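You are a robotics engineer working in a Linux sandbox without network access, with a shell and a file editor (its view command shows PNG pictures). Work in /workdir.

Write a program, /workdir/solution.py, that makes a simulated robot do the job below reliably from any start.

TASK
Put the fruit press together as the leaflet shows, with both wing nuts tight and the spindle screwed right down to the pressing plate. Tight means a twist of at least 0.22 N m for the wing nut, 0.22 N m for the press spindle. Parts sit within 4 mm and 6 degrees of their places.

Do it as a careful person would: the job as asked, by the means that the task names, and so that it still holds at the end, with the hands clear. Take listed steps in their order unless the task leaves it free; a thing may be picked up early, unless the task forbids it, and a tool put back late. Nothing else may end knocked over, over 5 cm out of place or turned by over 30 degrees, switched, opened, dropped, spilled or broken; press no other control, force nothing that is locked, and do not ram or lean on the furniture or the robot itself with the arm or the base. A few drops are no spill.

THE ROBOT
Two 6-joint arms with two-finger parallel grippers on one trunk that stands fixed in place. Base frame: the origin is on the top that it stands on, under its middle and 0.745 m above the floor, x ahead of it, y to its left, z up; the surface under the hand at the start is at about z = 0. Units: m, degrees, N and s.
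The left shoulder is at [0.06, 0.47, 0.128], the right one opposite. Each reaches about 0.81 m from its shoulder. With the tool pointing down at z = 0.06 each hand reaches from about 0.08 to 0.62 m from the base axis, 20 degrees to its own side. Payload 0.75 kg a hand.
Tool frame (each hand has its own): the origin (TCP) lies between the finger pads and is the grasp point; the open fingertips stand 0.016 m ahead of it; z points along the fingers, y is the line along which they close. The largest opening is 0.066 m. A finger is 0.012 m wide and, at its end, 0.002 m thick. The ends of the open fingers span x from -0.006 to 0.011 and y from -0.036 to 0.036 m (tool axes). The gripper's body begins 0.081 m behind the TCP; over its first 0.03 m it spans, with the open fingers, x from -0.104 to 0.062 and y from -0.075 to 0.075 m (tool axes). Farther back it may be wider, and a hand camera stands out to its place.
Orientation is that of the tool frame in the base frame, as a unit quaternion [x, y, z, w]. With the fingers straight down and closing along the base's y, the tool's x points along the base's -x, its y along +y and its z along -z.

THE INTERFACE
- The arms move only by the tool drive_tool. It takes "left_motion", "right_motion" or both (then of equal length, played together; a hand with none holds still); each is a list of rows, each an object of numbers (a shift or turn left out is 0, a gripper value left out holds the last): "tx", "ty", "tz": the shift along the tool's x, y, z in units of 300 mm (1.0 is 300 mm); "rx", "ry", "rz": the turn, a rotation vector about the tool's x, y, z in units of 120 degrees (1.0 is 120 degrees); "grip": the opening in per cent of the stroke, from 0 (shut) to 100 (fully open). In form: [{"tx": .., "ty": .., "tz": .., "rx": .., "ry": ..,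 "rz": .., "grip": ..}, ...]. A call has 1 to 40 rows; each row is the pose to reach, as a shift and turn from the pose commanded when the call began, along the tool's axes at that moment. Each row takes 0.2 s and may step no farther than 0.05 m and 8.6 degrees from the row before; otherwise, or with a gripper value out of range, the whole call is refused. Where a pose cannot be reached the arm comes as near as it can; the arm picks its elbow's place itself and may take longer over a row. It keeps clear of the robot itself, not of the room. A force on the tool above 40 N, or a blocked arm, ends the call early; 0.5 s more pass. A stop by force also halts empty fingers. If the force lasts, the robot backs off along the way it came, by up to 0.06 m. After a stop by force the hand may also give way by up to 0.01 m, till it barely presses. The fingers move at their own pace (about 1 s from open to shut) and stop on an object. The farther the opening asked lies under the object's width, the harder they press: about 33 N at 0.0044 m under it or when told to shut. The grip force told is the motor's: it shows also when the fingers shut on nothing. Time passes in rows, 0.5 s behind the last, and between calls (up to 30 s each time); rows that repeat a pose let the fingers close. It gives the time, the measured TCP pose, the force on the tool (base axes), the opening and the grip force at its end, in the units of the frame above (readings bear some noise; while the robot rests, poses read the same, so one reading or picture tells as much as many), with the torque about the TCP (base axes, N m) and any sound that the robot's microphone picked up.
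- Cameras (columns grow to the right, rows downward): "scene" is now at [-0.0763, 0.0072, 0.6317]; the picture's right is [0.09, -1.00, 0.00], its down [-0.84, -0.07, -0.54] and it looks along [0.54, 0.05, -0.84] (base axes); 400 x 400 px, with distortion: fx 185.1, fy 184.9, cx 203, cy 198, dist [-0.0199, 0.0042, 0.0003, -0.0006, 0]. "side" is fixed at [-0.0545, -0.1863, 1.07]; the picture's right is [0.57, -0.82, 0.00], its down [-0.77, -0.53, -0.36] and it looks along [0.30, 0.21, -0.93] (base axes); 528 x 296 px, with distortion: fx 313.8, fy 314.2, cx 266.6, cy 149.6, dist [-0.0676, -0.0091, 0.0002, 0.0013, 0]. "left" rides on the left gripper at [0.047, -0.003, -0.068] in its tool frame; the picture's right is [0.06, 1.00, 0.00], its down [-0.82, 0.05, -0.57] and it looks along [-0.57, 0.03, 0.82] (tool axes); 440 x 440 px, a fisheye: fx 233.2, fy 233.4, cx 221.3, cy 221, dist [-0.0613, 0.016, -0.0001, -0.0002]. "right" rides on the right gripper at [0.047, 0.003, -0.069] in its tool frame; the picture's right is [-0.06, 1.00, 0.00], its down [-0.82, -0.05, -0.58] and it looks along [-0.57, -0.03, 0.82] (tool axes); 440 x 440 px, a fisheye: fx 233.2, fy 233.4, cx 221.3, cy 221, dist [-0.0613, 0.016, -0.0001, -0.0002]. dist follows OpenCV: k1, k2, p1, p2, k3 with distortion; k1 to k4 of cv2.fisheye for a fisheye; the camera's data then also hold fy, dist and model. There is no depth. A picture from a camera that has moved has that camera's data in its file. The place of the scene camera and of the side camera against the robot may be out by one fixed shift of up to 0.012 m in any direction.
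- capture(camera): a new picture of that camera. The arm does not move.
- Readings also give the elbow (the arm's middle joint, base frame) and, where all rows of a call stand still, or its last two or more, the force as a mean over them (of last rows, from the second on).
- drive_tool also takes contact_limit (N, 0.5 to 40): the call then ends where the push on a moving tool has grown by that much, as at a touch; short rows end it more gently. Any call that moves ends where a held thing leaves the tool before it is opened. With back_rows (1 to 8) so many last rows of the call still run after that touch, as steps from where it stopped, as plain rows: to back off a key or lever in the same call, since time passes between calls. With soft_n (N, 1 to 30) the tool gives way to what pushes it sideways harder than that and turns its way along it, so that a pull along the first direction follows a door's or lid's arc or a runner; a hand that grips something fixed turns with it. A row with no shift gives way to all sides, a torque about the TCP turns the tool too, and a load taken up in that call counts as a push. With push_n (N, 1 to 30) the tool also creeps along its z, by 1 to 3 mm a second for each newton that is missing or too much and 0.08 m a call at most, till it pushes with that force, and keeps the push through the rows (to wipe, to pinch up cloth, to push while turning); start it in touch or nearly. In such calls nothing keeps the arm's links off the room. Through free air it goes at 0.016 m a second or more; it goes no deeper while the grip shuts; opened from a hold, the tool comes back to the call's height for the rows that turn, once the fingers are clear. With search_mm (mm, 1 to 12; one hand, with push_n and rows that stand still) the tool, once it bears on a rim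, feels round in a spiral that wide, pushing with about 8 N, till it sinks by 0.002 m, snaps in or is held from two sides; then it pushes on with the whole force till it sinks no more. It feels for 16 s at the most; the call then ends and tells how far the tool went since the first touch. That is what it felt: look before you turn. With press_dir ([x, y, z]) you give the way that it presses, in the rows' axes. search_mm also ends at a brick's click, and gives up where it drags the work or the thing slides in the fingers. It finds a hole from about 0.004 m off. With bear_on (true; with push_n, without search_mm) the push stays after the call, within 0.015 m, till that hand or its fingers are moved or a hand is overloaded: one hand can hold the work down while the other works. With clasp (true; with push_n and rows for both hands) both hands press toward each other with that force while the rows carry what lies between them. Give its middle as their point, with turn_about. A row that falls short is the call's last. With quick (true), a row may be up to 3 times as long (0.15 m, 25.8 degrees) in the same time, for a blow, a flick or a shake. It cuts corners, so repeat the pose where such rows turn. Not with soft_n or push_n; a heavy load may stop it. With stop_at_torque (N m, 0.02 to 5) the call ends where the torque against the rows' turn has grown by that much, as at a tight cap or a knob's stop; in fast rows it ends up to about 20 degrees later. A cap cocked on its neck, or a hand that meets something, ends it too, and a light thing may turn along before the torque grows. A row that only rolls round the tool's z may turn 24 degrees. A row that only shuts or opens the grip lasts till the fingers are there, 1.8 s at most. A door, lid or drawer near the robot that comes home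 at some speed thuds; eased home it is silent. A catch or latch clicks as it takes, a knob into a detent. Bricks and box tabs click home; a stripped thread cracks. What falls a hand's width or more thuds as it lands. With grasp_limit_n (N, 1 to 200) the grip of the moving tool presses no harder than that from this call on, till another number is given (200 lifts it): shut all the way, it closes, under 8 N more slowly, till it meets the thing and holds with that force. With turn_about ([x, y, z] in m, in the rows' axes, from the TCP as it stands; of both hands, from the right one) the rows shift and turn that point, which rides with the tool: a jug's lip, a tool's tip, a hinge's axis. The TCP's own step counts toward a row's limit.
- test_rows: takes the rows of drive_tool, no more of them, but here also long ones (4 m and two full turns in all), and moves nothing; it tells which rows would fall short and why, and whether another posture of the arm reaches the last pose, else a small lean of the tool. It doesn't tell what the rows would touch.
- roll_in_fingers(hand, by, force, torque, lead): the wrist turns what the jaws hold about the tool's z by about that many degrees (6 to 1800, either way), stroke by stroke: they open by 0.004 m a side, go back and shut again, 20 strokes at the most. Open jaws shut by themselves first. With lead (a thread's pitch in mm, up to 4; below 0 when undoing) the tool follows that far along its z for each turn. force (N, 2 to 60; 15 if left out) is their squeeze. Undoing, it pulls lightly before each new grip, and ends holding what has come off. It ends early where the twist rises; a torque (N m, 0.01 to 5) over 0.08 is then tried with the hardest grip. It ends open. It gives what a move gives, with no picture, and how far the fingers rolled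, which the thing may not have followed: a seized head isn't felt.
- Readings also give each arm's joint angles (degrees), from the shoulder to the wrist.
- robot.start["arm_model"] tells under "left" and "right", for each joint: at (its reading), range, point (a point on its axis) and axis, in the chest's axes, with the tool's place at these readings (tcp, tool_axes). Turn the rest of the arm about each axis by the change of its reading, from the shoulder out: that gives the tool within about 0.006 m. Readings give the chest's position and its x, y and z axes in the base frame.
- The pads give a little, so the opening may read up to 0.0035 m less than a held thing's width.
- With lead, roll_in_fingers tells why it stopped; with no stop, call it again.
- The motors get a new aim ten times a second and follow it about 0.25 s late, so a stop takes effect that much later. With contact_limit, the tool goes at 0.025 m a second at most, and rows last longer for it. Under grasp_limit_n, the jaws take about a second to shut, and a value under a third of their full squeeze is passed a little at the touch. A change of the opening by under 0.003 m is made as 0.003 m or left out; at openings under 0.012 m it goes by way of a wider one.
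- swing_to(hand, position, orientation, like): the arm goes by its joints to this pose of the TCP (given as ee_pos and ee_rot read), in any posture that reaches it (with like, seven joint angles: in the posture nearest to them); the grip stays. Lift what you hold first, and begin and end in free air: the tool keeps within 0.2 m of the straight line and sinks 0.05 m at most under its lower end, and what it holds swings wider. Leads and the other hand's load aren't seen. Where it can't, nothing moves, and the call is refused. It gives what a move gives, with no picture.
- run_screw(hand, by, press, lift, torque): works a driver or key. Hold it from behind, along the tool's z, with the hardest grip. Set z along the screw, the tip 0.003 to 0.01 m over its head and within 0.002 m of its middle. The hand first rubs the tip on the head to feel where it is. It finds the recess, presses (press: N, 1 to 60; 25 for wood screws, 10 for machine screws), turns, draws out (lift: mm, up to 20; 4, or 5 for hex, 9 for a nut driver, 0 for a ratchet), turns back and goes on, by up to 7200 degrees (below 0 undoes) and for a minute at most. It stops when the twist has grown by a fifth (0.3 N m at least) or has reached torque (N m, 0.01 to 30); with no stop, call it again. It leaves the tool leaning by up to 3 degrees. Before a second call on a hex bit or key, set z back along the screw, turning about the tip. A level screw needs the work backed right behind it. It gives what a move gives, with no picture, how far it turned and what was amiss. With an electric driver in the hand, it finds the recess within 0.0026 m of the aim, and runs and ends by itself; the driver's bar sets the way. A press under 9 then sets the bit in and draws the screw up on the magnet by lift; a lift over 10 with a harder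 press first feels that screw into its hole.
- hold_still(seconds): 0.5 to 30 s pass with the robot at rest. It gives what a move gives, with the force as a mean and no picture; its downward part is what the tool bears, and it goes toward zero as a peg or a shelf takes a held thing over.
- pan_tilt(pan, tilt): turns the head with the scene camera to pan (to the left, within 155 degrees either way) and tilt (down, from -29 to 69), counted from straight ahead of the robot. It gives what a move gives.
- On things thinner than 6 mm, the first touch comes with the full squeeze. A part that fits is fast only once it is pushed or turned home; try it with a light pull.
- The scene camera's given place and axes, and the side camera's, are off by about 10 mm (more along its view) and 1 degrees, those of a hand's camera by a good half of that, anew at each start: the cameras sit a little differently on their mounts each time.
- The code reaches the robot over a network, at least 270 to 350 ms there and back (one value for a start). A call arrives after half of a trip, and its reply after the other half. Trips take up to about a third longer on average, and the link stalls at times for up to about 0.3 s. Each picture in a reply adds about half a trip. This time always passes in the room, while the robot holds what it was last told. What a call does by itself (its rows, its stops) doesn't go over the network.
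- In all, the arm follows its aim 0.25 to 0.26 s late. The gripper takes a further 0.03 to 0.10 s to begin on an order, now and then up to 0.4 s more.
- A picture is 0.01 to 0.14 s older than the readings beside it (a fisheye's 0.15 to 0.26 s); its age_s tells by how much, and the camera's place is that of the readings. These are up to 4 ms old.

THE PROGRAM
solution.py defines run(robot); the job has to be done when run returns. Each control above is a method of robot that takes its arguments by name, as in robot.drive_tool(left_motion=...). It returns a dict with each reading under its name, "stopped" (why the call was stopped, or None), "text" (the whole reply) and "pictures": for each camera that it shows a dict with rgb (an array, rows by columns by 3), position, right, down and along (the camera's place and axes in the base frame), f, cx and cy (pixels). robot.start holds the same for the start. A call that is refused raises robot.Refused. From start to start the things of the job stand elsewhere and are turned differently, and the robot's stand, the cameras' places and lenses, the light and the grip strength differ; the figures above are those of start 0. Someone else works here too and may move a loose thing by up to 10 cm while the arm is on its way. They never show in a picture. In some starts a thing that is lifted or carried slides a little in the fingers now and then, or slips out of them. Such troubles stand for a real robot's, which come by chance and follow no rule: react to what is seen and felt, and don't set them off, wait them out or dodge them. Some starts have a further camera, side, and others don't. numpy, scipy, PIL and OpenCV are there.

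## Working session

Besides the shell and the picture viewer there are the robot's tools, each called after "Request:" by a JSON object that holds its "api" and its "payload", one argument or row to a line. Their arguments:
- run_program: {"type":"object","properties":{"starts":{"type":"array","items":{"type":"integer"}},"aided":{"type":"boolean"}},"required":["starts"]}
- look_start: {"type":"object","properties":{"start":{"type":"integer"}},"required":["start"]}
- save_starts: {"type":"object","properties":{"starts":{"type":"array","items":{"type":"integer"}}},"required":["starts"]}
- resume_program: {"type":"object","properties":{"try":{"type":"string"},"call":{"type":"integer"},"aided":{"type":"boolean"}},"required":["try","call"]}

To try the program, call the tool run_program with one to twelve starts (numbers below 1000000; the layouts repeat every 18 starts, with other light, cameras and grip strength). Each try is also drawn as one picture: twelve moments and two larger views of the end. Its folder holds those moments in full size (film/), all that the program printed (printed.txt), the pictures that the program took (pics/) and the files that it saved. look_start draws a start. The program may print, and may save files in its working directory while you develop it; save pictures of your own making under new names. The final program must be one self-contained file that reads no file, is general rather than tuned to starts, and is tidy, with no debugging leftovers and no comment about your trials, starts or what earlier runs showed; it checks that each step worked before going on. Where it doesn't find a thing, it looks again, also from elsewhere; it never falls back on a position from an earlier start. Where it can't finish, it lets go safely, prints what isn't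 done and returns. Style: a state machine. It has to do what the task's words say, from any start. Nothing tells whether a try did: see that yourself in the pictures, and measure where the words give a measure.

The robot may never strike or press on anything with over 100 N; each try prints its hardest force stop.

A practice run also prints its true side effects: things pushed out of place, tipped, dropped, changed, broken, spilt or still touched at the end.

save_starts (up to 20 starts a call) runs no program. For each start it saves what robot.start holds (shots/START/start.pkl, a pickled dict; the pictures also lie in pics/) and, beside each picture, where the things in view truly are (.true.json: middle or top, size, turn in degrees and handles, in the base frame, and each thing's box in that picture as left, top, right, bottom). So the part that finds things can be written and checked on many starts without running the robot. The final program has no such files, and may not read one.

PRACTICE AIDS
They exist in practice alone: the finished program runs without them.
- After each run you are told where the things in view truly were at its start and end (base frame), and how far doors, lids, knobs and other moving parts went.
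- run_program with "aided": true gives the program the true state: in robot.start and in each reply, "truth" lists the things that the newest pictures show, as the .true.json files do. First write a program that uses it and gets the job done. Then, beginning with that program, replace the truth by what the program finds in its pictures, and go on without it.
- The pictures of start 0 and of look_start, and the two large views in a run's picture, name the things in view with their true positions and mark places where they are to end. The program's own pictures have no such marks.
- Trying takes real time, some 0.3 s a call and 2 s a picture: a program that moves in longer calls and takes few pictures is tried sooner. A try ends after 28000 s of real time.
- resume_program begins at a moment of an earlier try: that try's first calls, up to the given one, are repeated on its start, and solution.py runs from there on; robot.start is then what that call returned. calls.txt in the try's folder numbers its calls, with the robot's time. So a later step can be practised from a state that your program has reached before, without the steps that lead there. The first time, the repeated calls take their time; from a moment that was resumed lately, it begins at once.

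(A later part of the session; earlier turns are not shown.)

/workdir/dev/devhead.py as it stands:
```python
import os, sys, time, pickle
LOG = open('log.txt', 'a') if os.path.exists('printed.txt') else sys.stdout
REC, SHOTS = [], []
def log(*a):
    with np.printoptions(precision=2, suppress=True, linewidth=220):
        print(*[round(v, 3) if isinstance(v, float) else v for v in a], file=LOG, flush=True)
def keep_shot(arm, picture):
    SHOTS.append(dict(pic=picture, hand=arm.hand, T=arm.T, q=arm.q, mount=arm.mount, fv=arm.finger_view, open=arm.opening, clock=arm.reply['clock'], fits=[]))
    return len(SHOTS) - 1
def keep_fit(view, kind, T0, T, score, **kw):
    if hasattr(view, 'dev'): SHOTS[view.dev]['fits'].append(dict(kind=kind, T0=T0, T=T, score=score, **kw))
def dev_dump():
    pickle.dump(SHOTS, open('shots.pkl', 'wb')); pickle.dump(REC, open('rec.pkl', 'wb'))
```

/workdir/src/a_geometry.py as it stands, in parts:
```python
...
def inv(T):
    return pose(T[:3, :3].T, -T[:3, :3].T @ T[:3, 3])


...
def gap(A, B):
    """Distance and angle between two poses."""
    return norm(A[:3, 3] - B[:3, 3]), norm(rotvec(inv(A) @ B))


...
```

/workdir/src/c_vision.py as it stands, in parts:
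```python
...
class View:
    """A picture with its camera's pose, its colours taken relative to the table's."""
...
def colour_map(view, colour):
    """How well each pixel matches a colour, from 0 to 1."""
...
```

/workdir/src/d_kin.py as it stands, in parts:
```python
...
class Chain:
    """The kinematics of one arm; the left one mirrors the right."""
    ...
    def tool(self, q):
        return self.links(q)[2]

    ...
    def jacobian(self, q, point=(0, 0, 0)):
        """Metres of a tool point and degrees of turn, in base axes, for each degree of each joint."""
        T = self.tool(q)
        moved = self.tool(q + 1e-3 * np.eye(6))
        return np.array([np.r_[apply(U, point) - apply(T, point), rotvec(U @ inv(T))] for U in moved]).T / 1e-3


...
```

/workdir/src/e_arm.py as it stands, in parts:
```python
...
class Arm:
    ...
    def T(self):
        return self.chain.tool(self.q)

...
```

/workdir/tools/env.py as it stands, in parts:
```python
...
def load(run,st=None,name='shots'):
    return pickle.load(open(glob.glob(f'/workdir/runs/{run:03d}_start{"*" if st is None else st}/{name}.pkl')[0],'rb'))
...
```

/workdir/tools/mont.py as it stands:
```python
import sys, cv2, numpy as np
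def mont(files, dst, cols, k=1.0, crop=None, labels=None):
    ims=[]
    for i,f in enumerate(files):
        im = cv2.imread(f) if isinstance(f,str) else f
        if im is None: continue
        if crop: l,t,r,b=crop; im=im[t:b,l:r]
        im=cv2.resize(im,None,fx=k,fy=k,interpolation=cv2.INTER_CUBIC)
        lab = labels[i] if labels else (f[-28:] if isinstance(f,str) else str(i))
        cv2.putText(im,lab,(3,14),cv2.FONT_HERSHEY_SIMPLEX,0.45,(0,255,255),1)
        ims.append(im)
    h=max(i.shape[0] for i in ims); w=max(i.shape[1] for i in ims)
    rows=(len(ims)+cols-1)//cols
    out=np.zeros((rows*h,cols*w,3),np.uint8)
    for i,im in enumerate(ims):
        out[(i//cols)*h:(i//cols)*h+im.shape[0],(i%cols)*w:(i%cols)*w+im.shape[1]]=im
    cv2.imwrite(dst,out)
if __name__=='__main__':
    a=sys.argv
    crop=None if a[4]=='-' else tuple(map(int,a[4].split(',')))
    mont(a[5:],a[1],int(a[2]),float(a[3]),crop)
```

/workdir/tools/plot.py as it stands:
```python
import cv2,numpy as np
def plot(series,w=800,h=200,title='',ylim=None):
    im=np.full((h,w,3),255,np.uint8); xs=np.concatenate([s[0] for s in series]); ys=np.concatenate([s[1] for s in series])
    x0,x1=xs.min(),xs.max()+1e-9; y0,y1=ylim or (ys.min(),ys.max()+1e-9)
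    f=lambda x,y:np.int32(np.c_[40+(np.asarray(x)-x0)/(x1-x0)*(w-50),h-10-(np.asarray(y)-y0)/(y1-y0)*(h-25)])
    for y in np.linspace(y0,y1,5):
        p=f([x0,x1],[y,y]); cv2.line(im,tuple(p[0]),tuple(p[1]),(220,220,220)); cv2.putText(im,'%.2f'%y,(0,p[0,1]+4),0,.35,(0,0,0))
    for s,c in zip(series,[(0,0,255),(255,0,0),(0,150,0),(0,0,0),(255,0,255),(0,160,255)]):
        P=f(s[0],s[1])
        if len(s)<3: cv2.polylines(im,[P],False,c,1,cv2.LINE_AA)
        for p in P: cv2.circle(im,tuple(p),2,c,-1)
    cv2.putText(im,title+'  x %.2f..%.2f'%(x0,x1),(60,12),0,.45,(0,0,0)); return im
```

View /workdir/v/a.png

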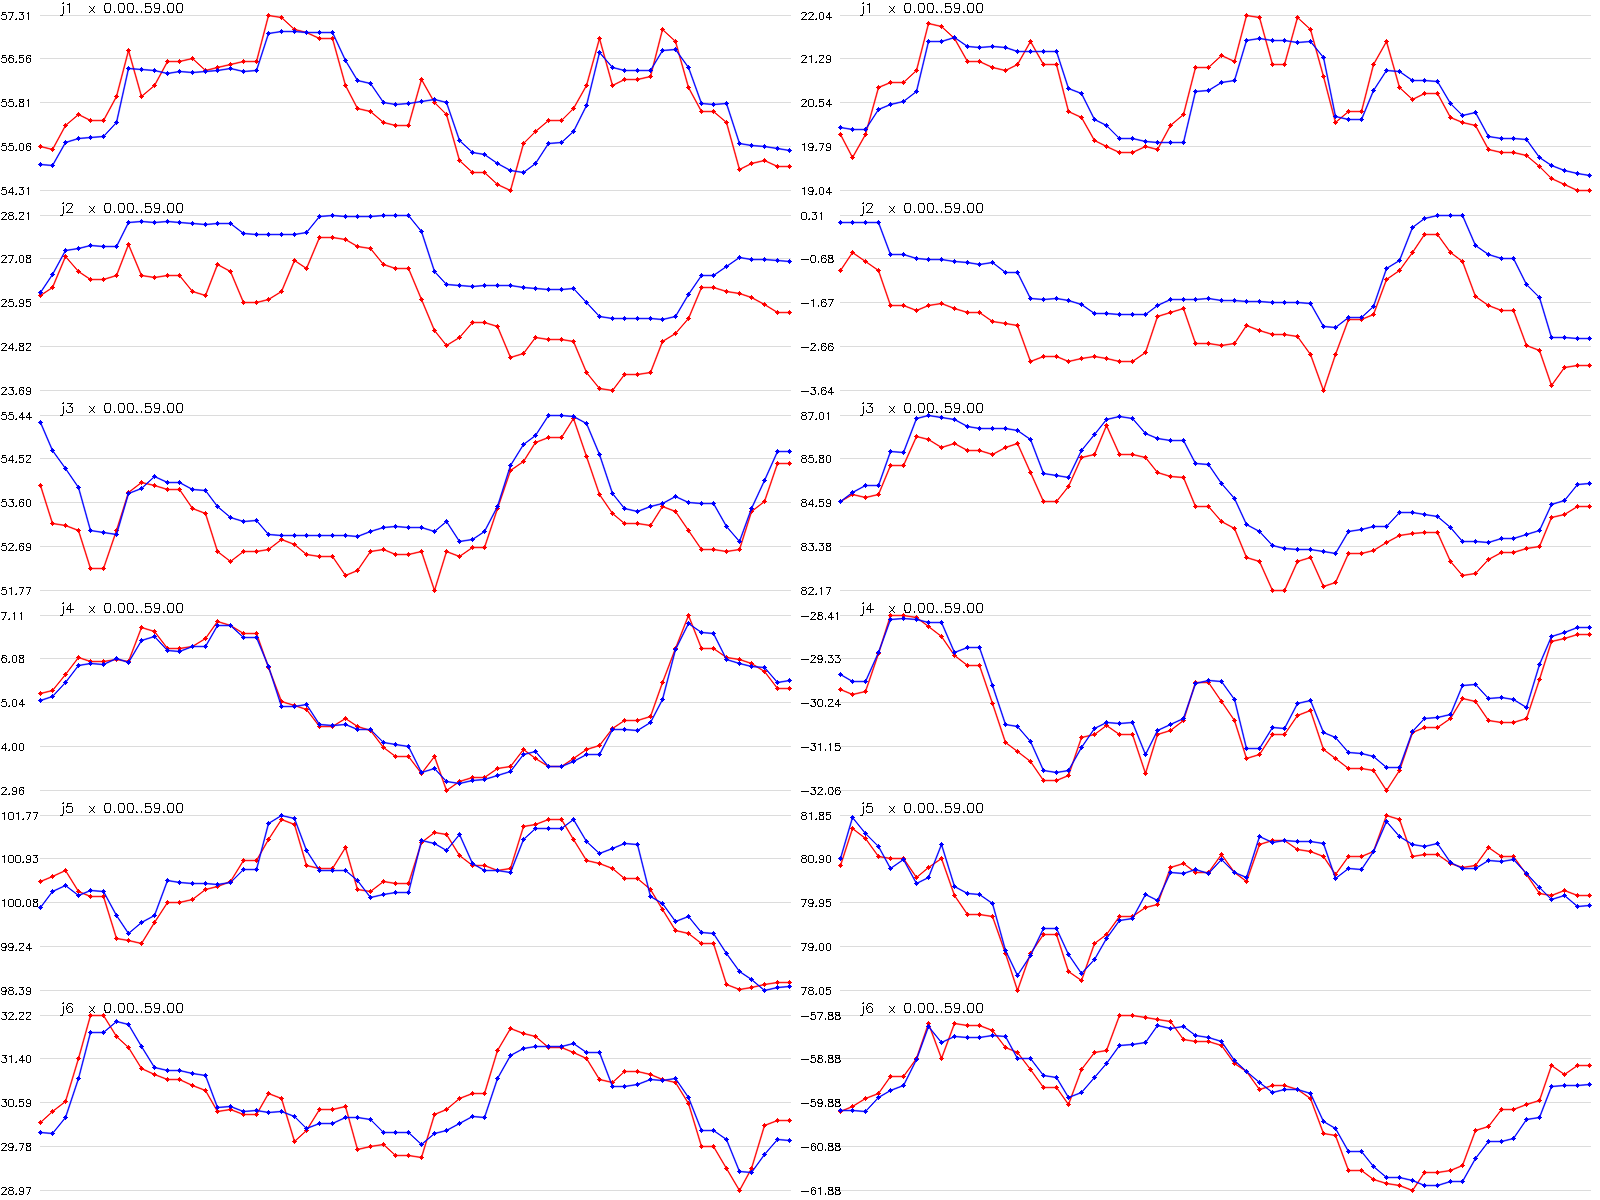

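```bash
cd /workdir/tools; cat > t3.py <<'E'
from env import *
for st,h in((0,'left'),(2,'right')):
    D=load(8,st,'steps'); C=Chain(h)
    if st==0:
      for i,d in enumerate(D[:48]):
        o0,o1,r0,r1,n=d[:5]; s=gap(C.tool(o0),C.tool(o1))
        print(i,n,'%.1f %.2f'%(s[0]*1e3,s[1]),o1-o0,r1-r0,o1-r1)
E
python t3.py
```

```text
0 1 6.3 1.13 [ 0.1  0.8 -0.1  0.2  0.4  0.2] [ 0.25  0.54 -0.01  0.06  0.    0.38] [ 0.32 -0.08 -1.31  0.17  0.51  0.18]
1 1 3.2 0.54 [-0.05  0.2  -0.8   0.05  0.1   0.2 ] [-0.01  0.45 -0.59  0.08  0.31 -0.03] [ 0.28 -0.33 -1.52  0.14  0.3   0.41]
2 1 8.0 0.99 [ 0.4   0.8  -0.05  0.4   0.1   0.2 ] [ 0.39  0.63 -0.38  0.33  0.11  0.31] [ 0.29 -0.15 -1.2   0.2   0.28  0.3 ]
3 1 5.1 1.07 [ 0.2 -0.4 -0.1  0.4 -0.4  0.8] [ 0.08  0.06 -0.39  0.41 -0.19  0.71] [ 0.41 -0.61 -0.9   0.19  0.08  0.39]
4 1 6.3 1.38 [-0.1 -0.2 -0.8 -0.1 -0.1  0.8] [ 0.01  0.06 -0.9   0.04  0.1   0.85] [ 0.3  -0.88 -0.8   0.05 -0.13  0.33]
5 1 0.0 0.00 [0. 0. 0. 0. 0. 0.] [ 0.01 -0.01 -0.04 -0.02 -0.03  0.  ] [ 0.29 -0.87 -0.76  0.07 -0.1   0.33]
6 4 6.2 0.73 [ 0.4   0.1   0.8   0.05 -0.8  -0.4 ] [ 0.25 -0.02 -0.04  0.14 -0.46  0.22] [ 0.44 -0.75  0.08 -0.02 -0.44 -0.29]
7 4 12.8 1.82 [ 0.8   0.8   0.8  -0.05 -0.05 -0.2 ] [ 0.93  0.64  0.86 -0.09 -0.36 -0.06] [ 0.31 -0.59  0.02  0.02 -0.13 -0.43]
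8 4 7.4 1.09 [-0.8  -0.8   0.2   0.8  -0.05 -0.4 ] [-0.02  0.01  0.1   0.52  0.23 -0.41] [-0.46 -1.4   0.12  0.3  -0.41 -0.41]
9 4 2.0 0.45 [ 0.2  -0.05 -0.05 -0.1   0.4  -0.1 ] [-0.01 -0.01  0.26  0.08  0.13 -0.39] [-0.25 -1.44 -0.19  0.12 -0.14 -0.12]
10 4 2.3 0.71 [ 0.4   0.05 -0.1  -0.4   0.4  -0.1 ] [-0.05  0.01 -0.14 -0.34  0.67 -0.05] [ 0.2  -1.4  -0.15  0.05 -0.41 -0.18]
11 4 0.0 0.00 [0. 0. 0. 0. 0. 0.] [ 0.02 -0.01 -0.01 -0.02 -0.04  0.  ] [ 0.18 -1.38 -0.14  0.07 -0.37 -0.18]
12 1 5.5 0.78 [ 0.05 -0.4  -0.4   0.05  0.05 -0.1 ] [-0.   -0.04 -0.14  0.13 -0.01 -0.06] [ 0.23 -1.75 -0.4  -0.01 -0.31 -0.22]
13 1 1.8 0.20 [-0.2 -0.1 -0.1  0.2  0.2 -0.1] [ 0.01 -0.01 -0.02 -0.   -0.   -0.04] [ 0.02 -1.84 -0.48  0.2  -0.11 -0.28]
14 1 4.4 0.66 [ 0.05  0.8  -0.8   0.4   0.05 -0.4 ] [ 0.02  0.01 -0.34  0.5  -0.02 -0.59] [ 0.05 -1.05 -0.94  0.09 -0.04 -0.09]
15 1 2.7 0.31 [ 0.05 -0.2  -0.2  -0.1   0.1   0.05] [ 0.03  0.   -0.23 -0.02  0.04  0.01] [ 0.07 -1.26 -0.91  0.01  0.02 -0.05]
16 1 6.5 0.34 [ 0.05 -0.8   0.2  -0.2   0.4  -0.1 ] [-0.04 -0.25 -0.07 -0.29  0.26 -0.08] [ 0.17 -1.8  -0.64  0.1   0.16 -0.07]
17 1 0.0 0.00 [0. 0. 0. 0. 0. 0.] [ 0.01 -0.05  0.01  0.   -0.01  0.  ] [ 0.16 -1.76 -0.66  0.09  0.17 -0.07]
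18 4 4.5 1.03 [ 0.8   0.1   0.05 -0.8   0.4   0.4 ] [ 0.64  0.01 -0.31 -0.68  0.89 -0.04] [ 0.31 -1.67 -0.3  -0.03 -0.32  0.37]
19 4 4.6 1.12 [-0.05  0.2   0.2  -0.8   0.4  -0.1 ] [ 0.03 -0.01 -0.02 -0.95  0.16  0.03] [ 0.23 -1.46 -0.08  0.12 -0.08  0.24]
20 4 6.8 0.78 [-0.2  0.8 -0.1 -0.1 -0.1 -0.8] [ 0.   -0.    0.01 -0.01 -0.07 -0.1 ] [ 0.03 -0.66 -0.19  0.02 -0.11 -0.46]
21 4 4.0 1.23 [-0.05 -0.2  -0.2  -0.1  -0.8   0.2 ] [-0.02  0.08 -0.    0.06 -0.62 -0.22] [-0.   -0.93 -0.39 -0.13 -0.29 -0.04]
22 4 7.2 1.01 [-0.1   0.8  -0.05 -0.4  -0.05  0.4 ] [-0.01  0.41 -0.   -0.47 -0.39  0.1 ] [-0.09 -0.54 -0.43 -0.06  0.05  0.26]
23 4 0.0 0.00 [0. 0. 0. 0. 0. 0.] [ 0.01  0.02  0.01 -0.03  0.01  0.  ] [-0.1  -0.56 -0.44 -0.03  0.04  0.26]
24 1 6.6 0.81 [-0.8  -0.05 -0.4   0.2   0.4   0.05] [-0.48 -0.03  0.01  0.01  0.    0.1 ] [-0.43 -0.58 -0.84  0.16  0.43  0.21]
25 1 4.8 1.02 [-0.4 -0.2  0.1 -0.2 -0.8 -0.8] [-0.34  0.01 -0.02 -0.11 -0.21 -0.  ] [-0.48 -0.8  -0.72  0.07 -0.16 -0.59]
26 1 2.0 0.34 [-0.05 -0.05  0.4  -0.1  -0.05  0.05] [-0.06 -0.    0.11  0.01 -0.32 -0.03] [-0.48 -0.84 -0.43 -0.04  0.11 -0.51]
27 1 4.5 0.52 [-0.2  -0.4   0.05 -0.4   0.2   0.05] [-0.33  0.03  0.07 -0.31  0.05 -0.24] [-0.35 -1.27 -0.45 -0.13  0.26 -0.22]
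28 1 1.7 0.35 [-0.05 -0.1  -0.1  -0.2  -0.05 -0.2 ] [-0.03 -0.01  0.02 -0.04  0.04 -0.01] [-0.37 -1.36 -0.57 -0.29  0.17 -0.41]
29 1 0.0 0.00 [0. 0. 0. 0. 0. 0.] [ 0.01 -0.01 -0.   -0.06  0.01 -0.  ] [-0.38 -1.35 -0.57 -0.23  0.16 -0.41]
30 4 9.4 0.92 [ 0.8  -0.8   0.05 -0.4   0.8  -0.05] [ 0.05 -0.4  -0.01 -0.62  1.   -0.21] [ 0.38 -1.75 -0.51 -0.01 -0.04 -0.25]
31 4 11.1 1.79 [-0.4 -0.8 -0.8  0.4  0.2  0.8] [ 0.04 -1.04 -0.09  0.1  -0.07  0.2 ] [-0.06 -1.51 -1.22  0.29  0.23  0.35]
32 4 5.1 0.98 [-0.2  -0.4   0.8  -0.8  -0.05  0.1 ] [-0.05 -0.32  0.2  -0.3  -0.12  0.07] [-0.2  -1.59 -0.63 -0.2   0.3   0.39]
33 4 6.4 1.04 [-0.8  0.2 -0.1  0.2 -0.4  0.2] [-0.66 -0.04 -0.41 -0.04  0.29  0.13] [-0.34 -1.35 -0.32  0.04 -0.4   0.46]
34 4 4.7 0.51 [-0.2  0.4  0.2  0.1 -0.2  0.1] [-0.2  -0.01  0.03  0.07 -0.55  0.12] [-0.34 -0.93 -0.15  0.07 -0.05  0.44]
35 4 0.0 0.00 [0. 0. 0. 0. 0. 0.] [-0.03  0.02  0.18  0.02 -0.15 -0.01] [-0.31 -0.95 -0.33  0.05  0.1   0.45]
36 1 3.8 1.18 [-0.2 -0.1  0.8  0.2 -0.1  0.8] [-0.17 -0.    0.52  0.1   0.    0.72] [-0.35 -1.05 -0.05  0.15 -0.    0.53]
37 1 4.5 0.49 [-0.1  -0.8   0.8   0.05  0.05  0.4 ] [-0.12  0.01  0.86  0.08 -0.03  0.42] [-0.33 -1.85 -0.11  0.12  0.07  0.51]
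38 1 8.8 1.55 [ 0.8  0.1  0.2  0.4  0.8 -0.1] [-0.03 -0.06  0.43  0.4   0.63  0.15] [ 0.5  -1.69 -0.34  0.12  0.24  0.26]
39 1 5.5 0.90 [ 0.2   0.4   0.4  -0.2   0.05 -0.05] [ 0.15 -0.02  0.19  0.08  0.21  0.02] [ 0.55 -1.26 -0.13 -0.17  0.08  0.19]
40 1 1.2 0.44 [ 0.2  -0.05  0.1  -0.2   0.1  -0.2 ] [ 0.35 -0.01  0.43 -0.36 -0.01  0.01] [ 0.4  -1.31 -0.46 -0.    0.18 -0.01]
41 1 0.0 0.00 [0. 0. 0. 0. 0. 0.] [ 0.01 -0.    0.01  0.    0.01  0.  ] [ 0.39 -1.3  -0.47 -0.01  0.18 -0.02]
42 4 2.9 0.37 [ 0.2  -0.05  0.4   0.2  -0.4  -0.1 ] [ 0.19  0.01 -0.03  0.12  0.17  0.06] [ 0.4  -1.36 -0.04  0.07 -0.39 -0.18]
43 4 11.6 2.08 [ 0.4 -0.8 -0.8  0.2 -0.4 -0.1] [ 0.45 -0.34 -0.14  0.16 -0.42 -0.17] [ 0.35 -1.82 -0.7   0.12 -0.38 -0.11]
44 4 10.3 1.77 [ 0.8  -0.4  -0.8   0.1  -0.05 -0.4 ] [ 0.91 -0.36 -0.66  0.02 -0.25 -0.  ] [ 0.25 -1.86 -0.84  0.2  -0.18 -0.51]
45 4 6.0 0.95 [-0.8  -0.05 -0.4   0.4  -0.1  -0.05] [-0.26 -0.05 -0.83  0.57  0.11 -0.64] [-0.29 -1.86 -0.42  0.03 -0.39  0.08]
46 4 3.3 0.22 [ 0.1  0.4 -0.2  0.2 -0.2  0.2] [-0.04 -0.   -0.3   0.02  0.09 -0.01] [-0.15 -1.46 -0.31  0.21 -0.68  0.29]
47 4 0.0 0.00 [0. 0. 0. 0. 0. 0.] [ 0.   -0.02 -0.06 -0.02 -0.01  0.04] [-0.16 -1.44 -0.26  0.23 -0.67  0.25]
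```

```bash
cd /workdir/tools; cat > ikfit.py <<'E'
from env import *
import itertools
DATA=[]
for st,h in((0,'left'),(2,'right')):
    D=load(8,st,'steps'); C=Chain(h)
    for a in(0,60):
        d=D[a:a+60]; J=C.jacobian(d[30][1])*np.r_[[57.3]*3,[1]*3][:,None]
        DATA.append((J,d))
def sim(J,d,lam,w,tp,tr,sub=2,N=30,least=0):
    W=np.r_[1,1,1,w,w,w]; Jw=J*W[:,None]; K=Jw.T@np.linalg.inv(Jw@Jw.T+lam**2*np.eye(6))*W; q=d[0][0].copy(); out=[]
    for o0,o1,r0,r1,n,*_ in d:
        for s in np.arange(1,n*sub+1)/(n*sub):
            t=o0+s*(o1-o0)
            for it in range(N):
                e=J@(t-q)
                if it>=least and (e[:3]@e[:3])**.5/57.3<tp and (e[3:]@e[3:])**.5<tr: break
                q=q+K@e
        out.append(q)
    return np.array(out)
def plant(Q,d):
    R0=np.array([x[2] for x in d]); R1=np.array([x[3] for x in d]); best=np.full(6,9.); par=np.zeros((6,2))
    P=np.arange(0,.9,.03)[:,None,None,None]; B=np.arange(-1.5,.5,.025)[None,:,None,None]
    pred=np.clip(R0,Q-B-P,Q-B+P); e=np.sqrt(((pred-R1)[:,:,3:]**2).mean(2)).reshape(-1,6); k=e.argmin(0)
    return e.min(0),P.ravel()[k//B.size],B.ravel()[k%B.size]
if __name__=='__main__':
    res=[]
    print([plant(np.array([x[1] for x in d]),d)[0] for J,d in DATA])
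    for lam,w,tp,tr in itertools.product((.01,.03,.06,.1),(.2,.5,1),(.0005,.001,.002),(.3,.57,1.15)):
        e=np.mean([plant(sim(J,d,lam,w,tp,tr),d)[0] for J,d in DATA],0); res.append((e.mean(),lam,w,tp,tr,e))
    for r in sorted(res,key=lambda r:r[0])[:10]: print(r)
E
time python ikfit.py
```

```text
[array([0.06, 0.08, 0.17, 0.11, 0.19, 0.12]), array([0.07, 0.09, 0.12, 0.1 , 0.16, 0.16]), array([0.07, 0.1 , 0.25, 0.11, 0.24, 0.1 ]), array([0.08, 0.07, 0.11, 0.13, 0.13, 0.14])]
(np.float64(0.12310639047447254), 0.01, 0.2, 0.0005, 0.3, array([0.07, 0.08, 0.16, 0.12, 0.18, 0.13]))
(np.float64(0.12311572348090462), 0.03, 0.5, 0.0005, 0.3, array([0.07, 0.08, 0.16, 0.12, 0.18, 0.13]))
(np.float64(0.1231159387140322), 0.01, 0.5, 0.0005, 0.3, array([0.07, 0.08, 0.16, 0.12, 0.18, 0.13]))
(np.float64(0.12311746107211773), 0.01, 1, 0.0005, 0.3, array([0.07, 0.08, 0.16, 0.12, 0.18, 0.13]))
(np.float64(0.1231193213534461), 0.03, 1, 0.0005, 0.3, array([0.07, 0.08, 0.16, 0.12, 0.18, 0.13]))
(np.float64(0.1231328582825631), 0.03, 0.2, 0.0005, 0.3, array([0.07, 0.08, 0.16, 0.12, 0.18, 0.12]))
(np.float64(0.12318052851648031), 0.01, 0.2, 0.001, 0.57, array([0.07, 0.08, 0.16, 0.12, 0.18, 0.13]))
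(np.float64(0.12318675689114268), 0.01, 0.5, 0.001, 0.57, array([0.07, 0.08, 0.16, 0.12, 0.18, 0.13]))
(np.float64(0.12318772421949835), 0.01, 1, 0.001, 0.57, array([0.07, 0.08, 0.16, 0.12, 0.18, 0.13]))
(np.float64(0.12326734006032253), 0.06, 1, 0.001, 0.57, array([0.07, 0.08, 0.16, 0.12, 0.18, 0.13]))
real	0m4.680s
user	0m3.726s
sys	0m0.936s
```

```bash
cd /workdir/tools; cat > t4.py <<'E'
from ikfit import *
from plot import plot
im=[]
for J,d in DATA:
    Q=np.array([x[1] for x in d]); R1=np.array([x[3] for x in d]); R0=np.array([x[2] for x in d]); L=Q-R1; S=Q-np.array([x[0] for x in d])
    e,P,B=plant(Q,d); print('play',P,'bias',B)
    res=R1-np.clip(R0,Q-B-P,Q-B+P); print(np.corrcoef(res[3:].T)[[2,3,4]])
    F=np.array([np.r_[x[6],x[7]] for x in d]); tau=F@(J/np.r_[[57.3]*3,[1]*3][:,None]*np.r_[[57.3]*3,[1]*3][:,None])
    for j in range(6): im.append(plot([(L[:,j],tau[:,j],'.')],270,200,'j%d'%(j+1)))
mont(im,'/workdir/v/a.png',6,1,labels=['']*24)
E
python t4.py
```

```text
play [0.39 0.63 0.36 0.15 0.21 0.39] bias [-0.   -1.13 -0.5   0.02 -0.08  0.05]
[[-0.08 -0.52  1.    0.18 -0.59  0.15]
 [-0.44 -0.28  0.18  1.   -0.22 -0.16]
 [-0.03  0.14 -0.59 -0.22  1.   -0.19]]
play [0.36 0.51 0.3  0.15 0.12 0.33] bias [ 0.07 -0.75 -0.68 -0.23 -0.03  0.12]
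[[ 0.09 -0.26  1.    0.04 -0.55  0.05]
 [-0.5  -0.05  0.04  1.    0.01 -0.38]
 [ 0.11  0.43 -0.55  0.01  1.   -0.18]]
play [0.24 0.78 0.27 0.15 0.12 0.3 ] bias [ 0.02 -1.15 -0.4  -0.03 -0.1   0.07]
[[-0.08 -0.36  1.   -0.05 -0.71 -0.11]
 [-0.33 -0.16 -0.05  1.    0.02  0.08]
 [ 0.03  0.29 -0.71  0.02  1.    0.1 ]]
play [0.27 0.48 0.42 0.21 0.06 0.21] bias [ 0.02 -0.98 -0.53 -0.2  -0.13  0.15]
[[ 0.13 -0.09  1.   -0.13 -0.42  0.16]
 [-0.46 -0.12 -0.13  1.   -0.05 -0.37]
 [ 0.24  0.29 -0.42 -0.05  1.    0.03]]
```

View /workdir/v/a.png

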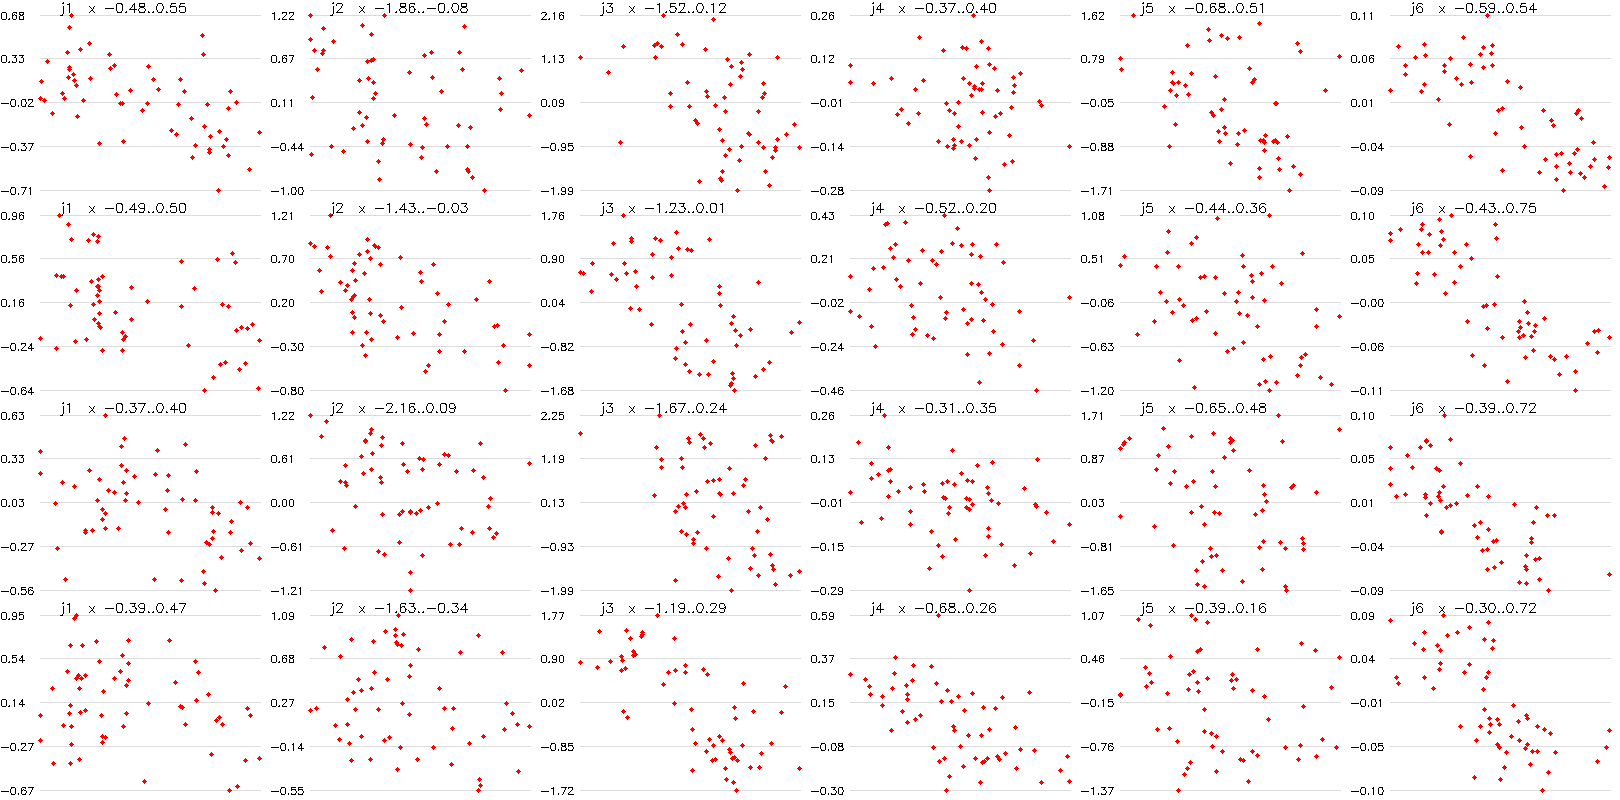

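```bash
cd /workdir/tools; cat > t5.py <<'E'
from ikfit import *
for (J,d),h in zip(DATA,('left','left','right','right')):
    Q=np.array([x[1] for x in d]); R1=np.array([x[3] for x in d]); R0=np.array([x[2] for x in d]); Q0=np.array([x[0] for x in d]); n=np.array([x[4] for x in d])
    e,P,B=plant(Q,d); res=R1-np.clip(R0,Q-B-P,Q-B+P); C=Chain(h); T=C.tool(Q); ok=abs(Q-Q0).sum(1)>0; ok[:3]=False
    E=res@J.T*np.r_[[1000/57.3]*3,1,1,1]; print('cart res sd',E[ok].std(0),'n=1',E[ok&(n==1)].std(0),'n=4',E[ok&(n==4)].std(0),'hold',E[~ok][3:].std(0))
    # regress on the step
    S=(Q-Q0)[ok]; A=np.linalg.lstsq(S,res[ok],rcond=None)[0]; print(' after step regression',(res[ok]-S@A).std(0),res[ok].std(0)); print(A.T[[2,3,4]])
    for name,V,per in(('pos',T[:,:3,3]*1e3,np.arange(.3,4,.002)),('q',Q,np.arange(.05,1.2,.0005))):
        for k in range(V.shape[1]):
            ph=np.exp(2j*np.pi*V[ok,k][None]/per[:,None]); r=res[ok]/res[ok].std(0); s=abs(ph@r)/ok.sum(); i,j=np.unravel_index(s.argmax(),s.shape)
            if s.max()>.45: print('  ',name,k,'period',per[i],'joint',j,s.max())
E
python t5.py
```

```text
cart res sd [0.46 0.63 0.79 0.16 0.11 0.13] n=1 [0.48 0.56 0.58 0.13 0.12 0.12] n=4 [0.43 0.67 0.87 0.17 0.1  0.14] hold [0.34 0.37 0.5  0.12 0.06 0.02]
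 after step regression [0.06 0.08 0.17 0.11 0.19 0.12] [0.07 0.08 0.18 0.11 0.2  0.13]
[[ 0.04  0.   -0.02 -0.03  0.11  0.07]
 [-0.02  0.03 -0.03  0.   -0.05  0.01]
 [ 0.04 -0.06 -0.05 -0.06 -0.   -0.07]]
cart res sd [0.43 0.44 0.87 0.12 0.19 0.15] n=1 [0.4  0.39 0.75 0.11 0.19 0.13] n=4 [0.46 0.48 0.95 0.12 0.19 0.16] hold [0.33 0.27 0.64 0.08 0.15 0.11]
 after step regression [0.07 0.08 0.12 0.1  0.15 0.15] [0.07 0.09 0.13 0.11 0.17 0.16]
[[-0.01  0.02 -0.03  0.05  0.03  0.03]
 [-0.04  0.02 -0.    0.02  0.03 -0.05]
 [ 0.05 -0.02 -0.08 -0.05 -0.05 -0.12]]
cart res sd [0.57 0.64 1.34 0.19 0.14 0.12] n=1 [0.65 0.53 1.59 0.19 0.12 0.12] n=4 [0.47 0.73 1.07 0.18 0.15 0.12] hold [0.62 0.47 0.38 0.15 0.09 0.08]
 after step regression [0.07 0.09 0.25 0.11 0.23 0.1 ] [0.07 0.11 0.27 0.11 0.25 0.11]
[[ 0.    0.1   0.08  0.01  0.12 -0.13]
 [ 0.03  0.01 -0.04 -0.02  0.01  0.02]
 [-0.01 -0.19 -0.07  0.03 -0.01  0.02]]
cart res sd [0.38 0.51 0.81 0.13 0.15 0.12] n=1 [0.29 0.45 0.59 0.14 0.13 0.09] n=4 [0.41 0.54 0.91 0.12 0.16 0.13] hold [0.35 0.33 0.58 0.09 0.12 0.1 ]
 after step regression [0.08 0.07 0.09 0.12 0.13 0.13] [0.08 0.07 0.11 0.14 0.13 0.14]
[[ 0.02 -0.12 -0.01 -0.01 -0.07  0.03]
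 [-0.04  0.06 -0.09  0.01  0.05  0.08]
 [-0.05  0.02 -0.01 -0.    0.01 -0.02]]
```

```bash
cd /workdir
cat tools/sh.py tools/parts3.py tools/parts4.py; head -c 600 runs/007_start0/calls.txt; grep -c . runs/007_start0/calls.txt; cd tools; python - <<'E'
from env import *
for r in (4,5): print([(i,s['tag']) for i,s in enumerate(load(r,0))])
E
```

```text
import sys; sys.path.insert(0,'/workdir/dev'); sys.path.insert(0,'/workdir/tools')
import pickle, cv2, numpy as np
from mont import mont
def load(run):
    import glob
    return pickle.load(open(glob.glob(f'/workdir/runs/{run:03d}_*/shots.pkl')[0],'rb'))
if __name__=='__main__':
    a=sys.argv; S=load(int(a[1])); idx=[int(i) for i in a[6].split(',')] if len(a)>6 else range(len(S))
    crop=None if a[5]=='-' else tuple(map(int,a[5].split(',')))
    mont([S[i]['pic']['rgb'][...,::-1].copy() for i in idx],a[2],int(a[3]),float(a[4]),crop,[f"{i} {S[i]['tag']}" for i in idx])
from parts import *
exec(open('parts2.py').read().split("def multi")[1].join(["def multi",""]).split("if __name__")[0])
lie=lambda x,y,yaw,z,c,tilt=0:placed(x,y,yaw,z)@turn(X,-90+tilt)@up(-c)
V={i:v0(S4[i]) for i in(29,30,31,34,35,36,37)}
for nm,uv in dict(hubbot=(194,155),hubtop=(184,133),w1=(141,133),w2=(225,88)).items(): print(nm,on_z(V[30],uv,.009)*1e3)
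a,b=on_z(V[30],(194,155),.009),on_z(V[30],(184,133),.009); T=lie(a[0],a[1],heading(b-a)-90,.009,0)
print([ (apply(inv(T),on_z(V[30],(50+(x-544)/1.6,y/1.6),.0105))*1e3).round(1) for x,y in((812,207),(845,184),(829,138),(797,152),(795,188),(757,250),(713,254),(690,215),(707,198),(745,217))])
GN.update(x0=8.5,z0=3,x1=20,z1=9,x2=21,z2=21,x3=13,z3=22.5,x4=8.5,z4=12)
r=multi(nut,GN,list(GN),[S4[i] for i in(28,29,30,31,35)],T,(3,3,1,5,5,5),vs=.5); im=[draw(*r[k],6,size=(100,80)) for k in(1,2,3)]
a,b=on_z(V[34],(218,80),.005),on_z(V[34],(150,187),.009); T=lie(a[0],a[1],heading(b-a)-90,.005,0,3.5)
r=multi(spindle,GS,list(GS),[S4[i] for i in(33,34,35,36,37)],T,(4,4,1,3,3,3),vs=.5); im+=[draw(*r[k],3.5,size=(170,150)) for k in(1,2,3)]
GK.update(h=42)
r=multi(block,GK,list(GK),[S4[i] for i in(33,34,36,37,39)],placed(.443,-.323,-10),(4,4,.01,.01,.01,10),vs=.5); im+=[draw(*r[k],3.5,size=(170,150)) for k in(1,2,3)]
mont(im,'/workdir/v/a.png',3,1)
from parts import *
exec(open('parts2.py').read().split("def multi")[1].join(["def multi",""]).split("if __name__")[0])
GS.update(r=5.5,l=67,hub=10,top=87,hr=7,hl=32,hz=78)
T=shift([.4296,-.27,.0054])@turn([-61.89,71.46,-77.05])
r=multi(spindle,GS,list(GS),[S4[i] for i in(33,34,35,36,37)],T,(4,4,1,3,3,3),vs=.5); im=[draw(*r[k],3.5,size=(170,170)) for k in(1,2,3)]
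GB.update(H0=30)
im+=[draw(v0(S5[i]),[(Shape(base(GB)),placed(*p))],3,size=(200,200),raw=0) for i,p in((21,(.3235,.0493,1.1)),(7,(.3388,.0479,13.8)),(6,(.3388,.0479,13.8)))]
mont(im,'/workdir/v/a.png',3,1)
1 0.9 s swing_to
2 1.9 s swing_to
3 3.4 s drive_tool
4 3.7 s capture
5 6.4 s drive_tool
6 8.2 s drive_tool
7 8.6 s capture
8 10.6 s drive_tool
9 12.0 s pan_tilt
10 12.4 s capture
11 18.4 s drive_tool
12 21.5 s drive_tool
13 21.8 s capture
14 25.4 s drive_tool
15 25.8 s capture
16 31.2 s drive_tool
17 31.6 s capture
18 34.8 s drive_tool
19 35.1 s capture
20 40.0 s drive_tool
21 40.3 s capture
22 43.6 s drive_tool
23 43.9 s capture
24 48.2 s drive_tool
25 53.7 s drive_tool
26 56.8 s drive_tool
27 57.2 s capture
28 59.9 s drive_tool
29 60.2 s capture
30 65.9 s drive_tool
31 66.2 s capture
32 68.3180
[(0, 'a'), (1, 'leaf'), (2, 'leaf'), (3, 'b'), (4, 'base'), (5, 'base'), (6, 'base'), (7, 'base'), (8, 'base'), (9, 'base'), (10, 'base'), (11, 'base'), (12, 'base'), (13, 'base'), (14, 'left'), (15, 'left'), (16, 'left'), (17, 'left'), (18, 'left'), (19, 'left'), (20, 'left'), (21, 'left'), (22, 'left'), (23, 'r'), (24, 'leaf'), (25, 'leaf'), (26, 'leaf'), (27, 'leaf'), (28, 'right'), (29, 'right'), (30, 'right'), (31, 'right'), (32, 'right'), (33, 'right'), (34, 'right'), (35, 'right'), (36, 'right'), (37, 'right'), (38, 'right'), (39, 'right'), (40, 'right'), (41, 'right'), (42, 'right'), (43, 'right')]
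[(0, 'f66'), (1, 'f45'), (2, 'f30'), (3, 'f15'), (4, 'f0'), (5, 'f66'), (6, 'side'), (7, 'side'), (8, 'plate'), (9, 'plate'), (10, 'f66'), (11, 'f45'), (12, 'f30'), (13, 'f15'), (14, 'f0'), (15, 'f66'), (16, 'grip'), (17, 'grip'), (18, 'grip'), (19, 'side'), (20, 'side'), (21, 'side'), (22, 'side'), (23, 'side'), (24, 'base'), (25, 'base')]
```

```bash
cd /workdir/tools; python - <<'E'
from env import *
S=load(4,0); im=[]
def cr(i,l,t,w,h,k): return cv2.resize(np.uint8(255*(S[i]['pic']['rgb'][t:t+h,l:l+w,::-1]/255)**.75),None,fx=k,fy=k,interpolation=cv2.INTER_CUBIC)
for i in (29,30,31,35):
    v=View(S[i]['pic']); m=cv2.GaussianBlur(colour_map(v,'brass'),(0,0),5); y,x=np.unravel_index(m.argmax(),m.shape); im.append(cr(i,max(x-50,0),max(y-40,0),100,80,4))
im+=[cr(i,40,0,360,288,400/360) for i in(17,18,19,20)]
im+=[cr(i,40,0,360,288,400/360) for i in(25,26,34,36)]
mont(im,'/workdir/v/a.png',4,1)
E
```

```text
(no output)
```

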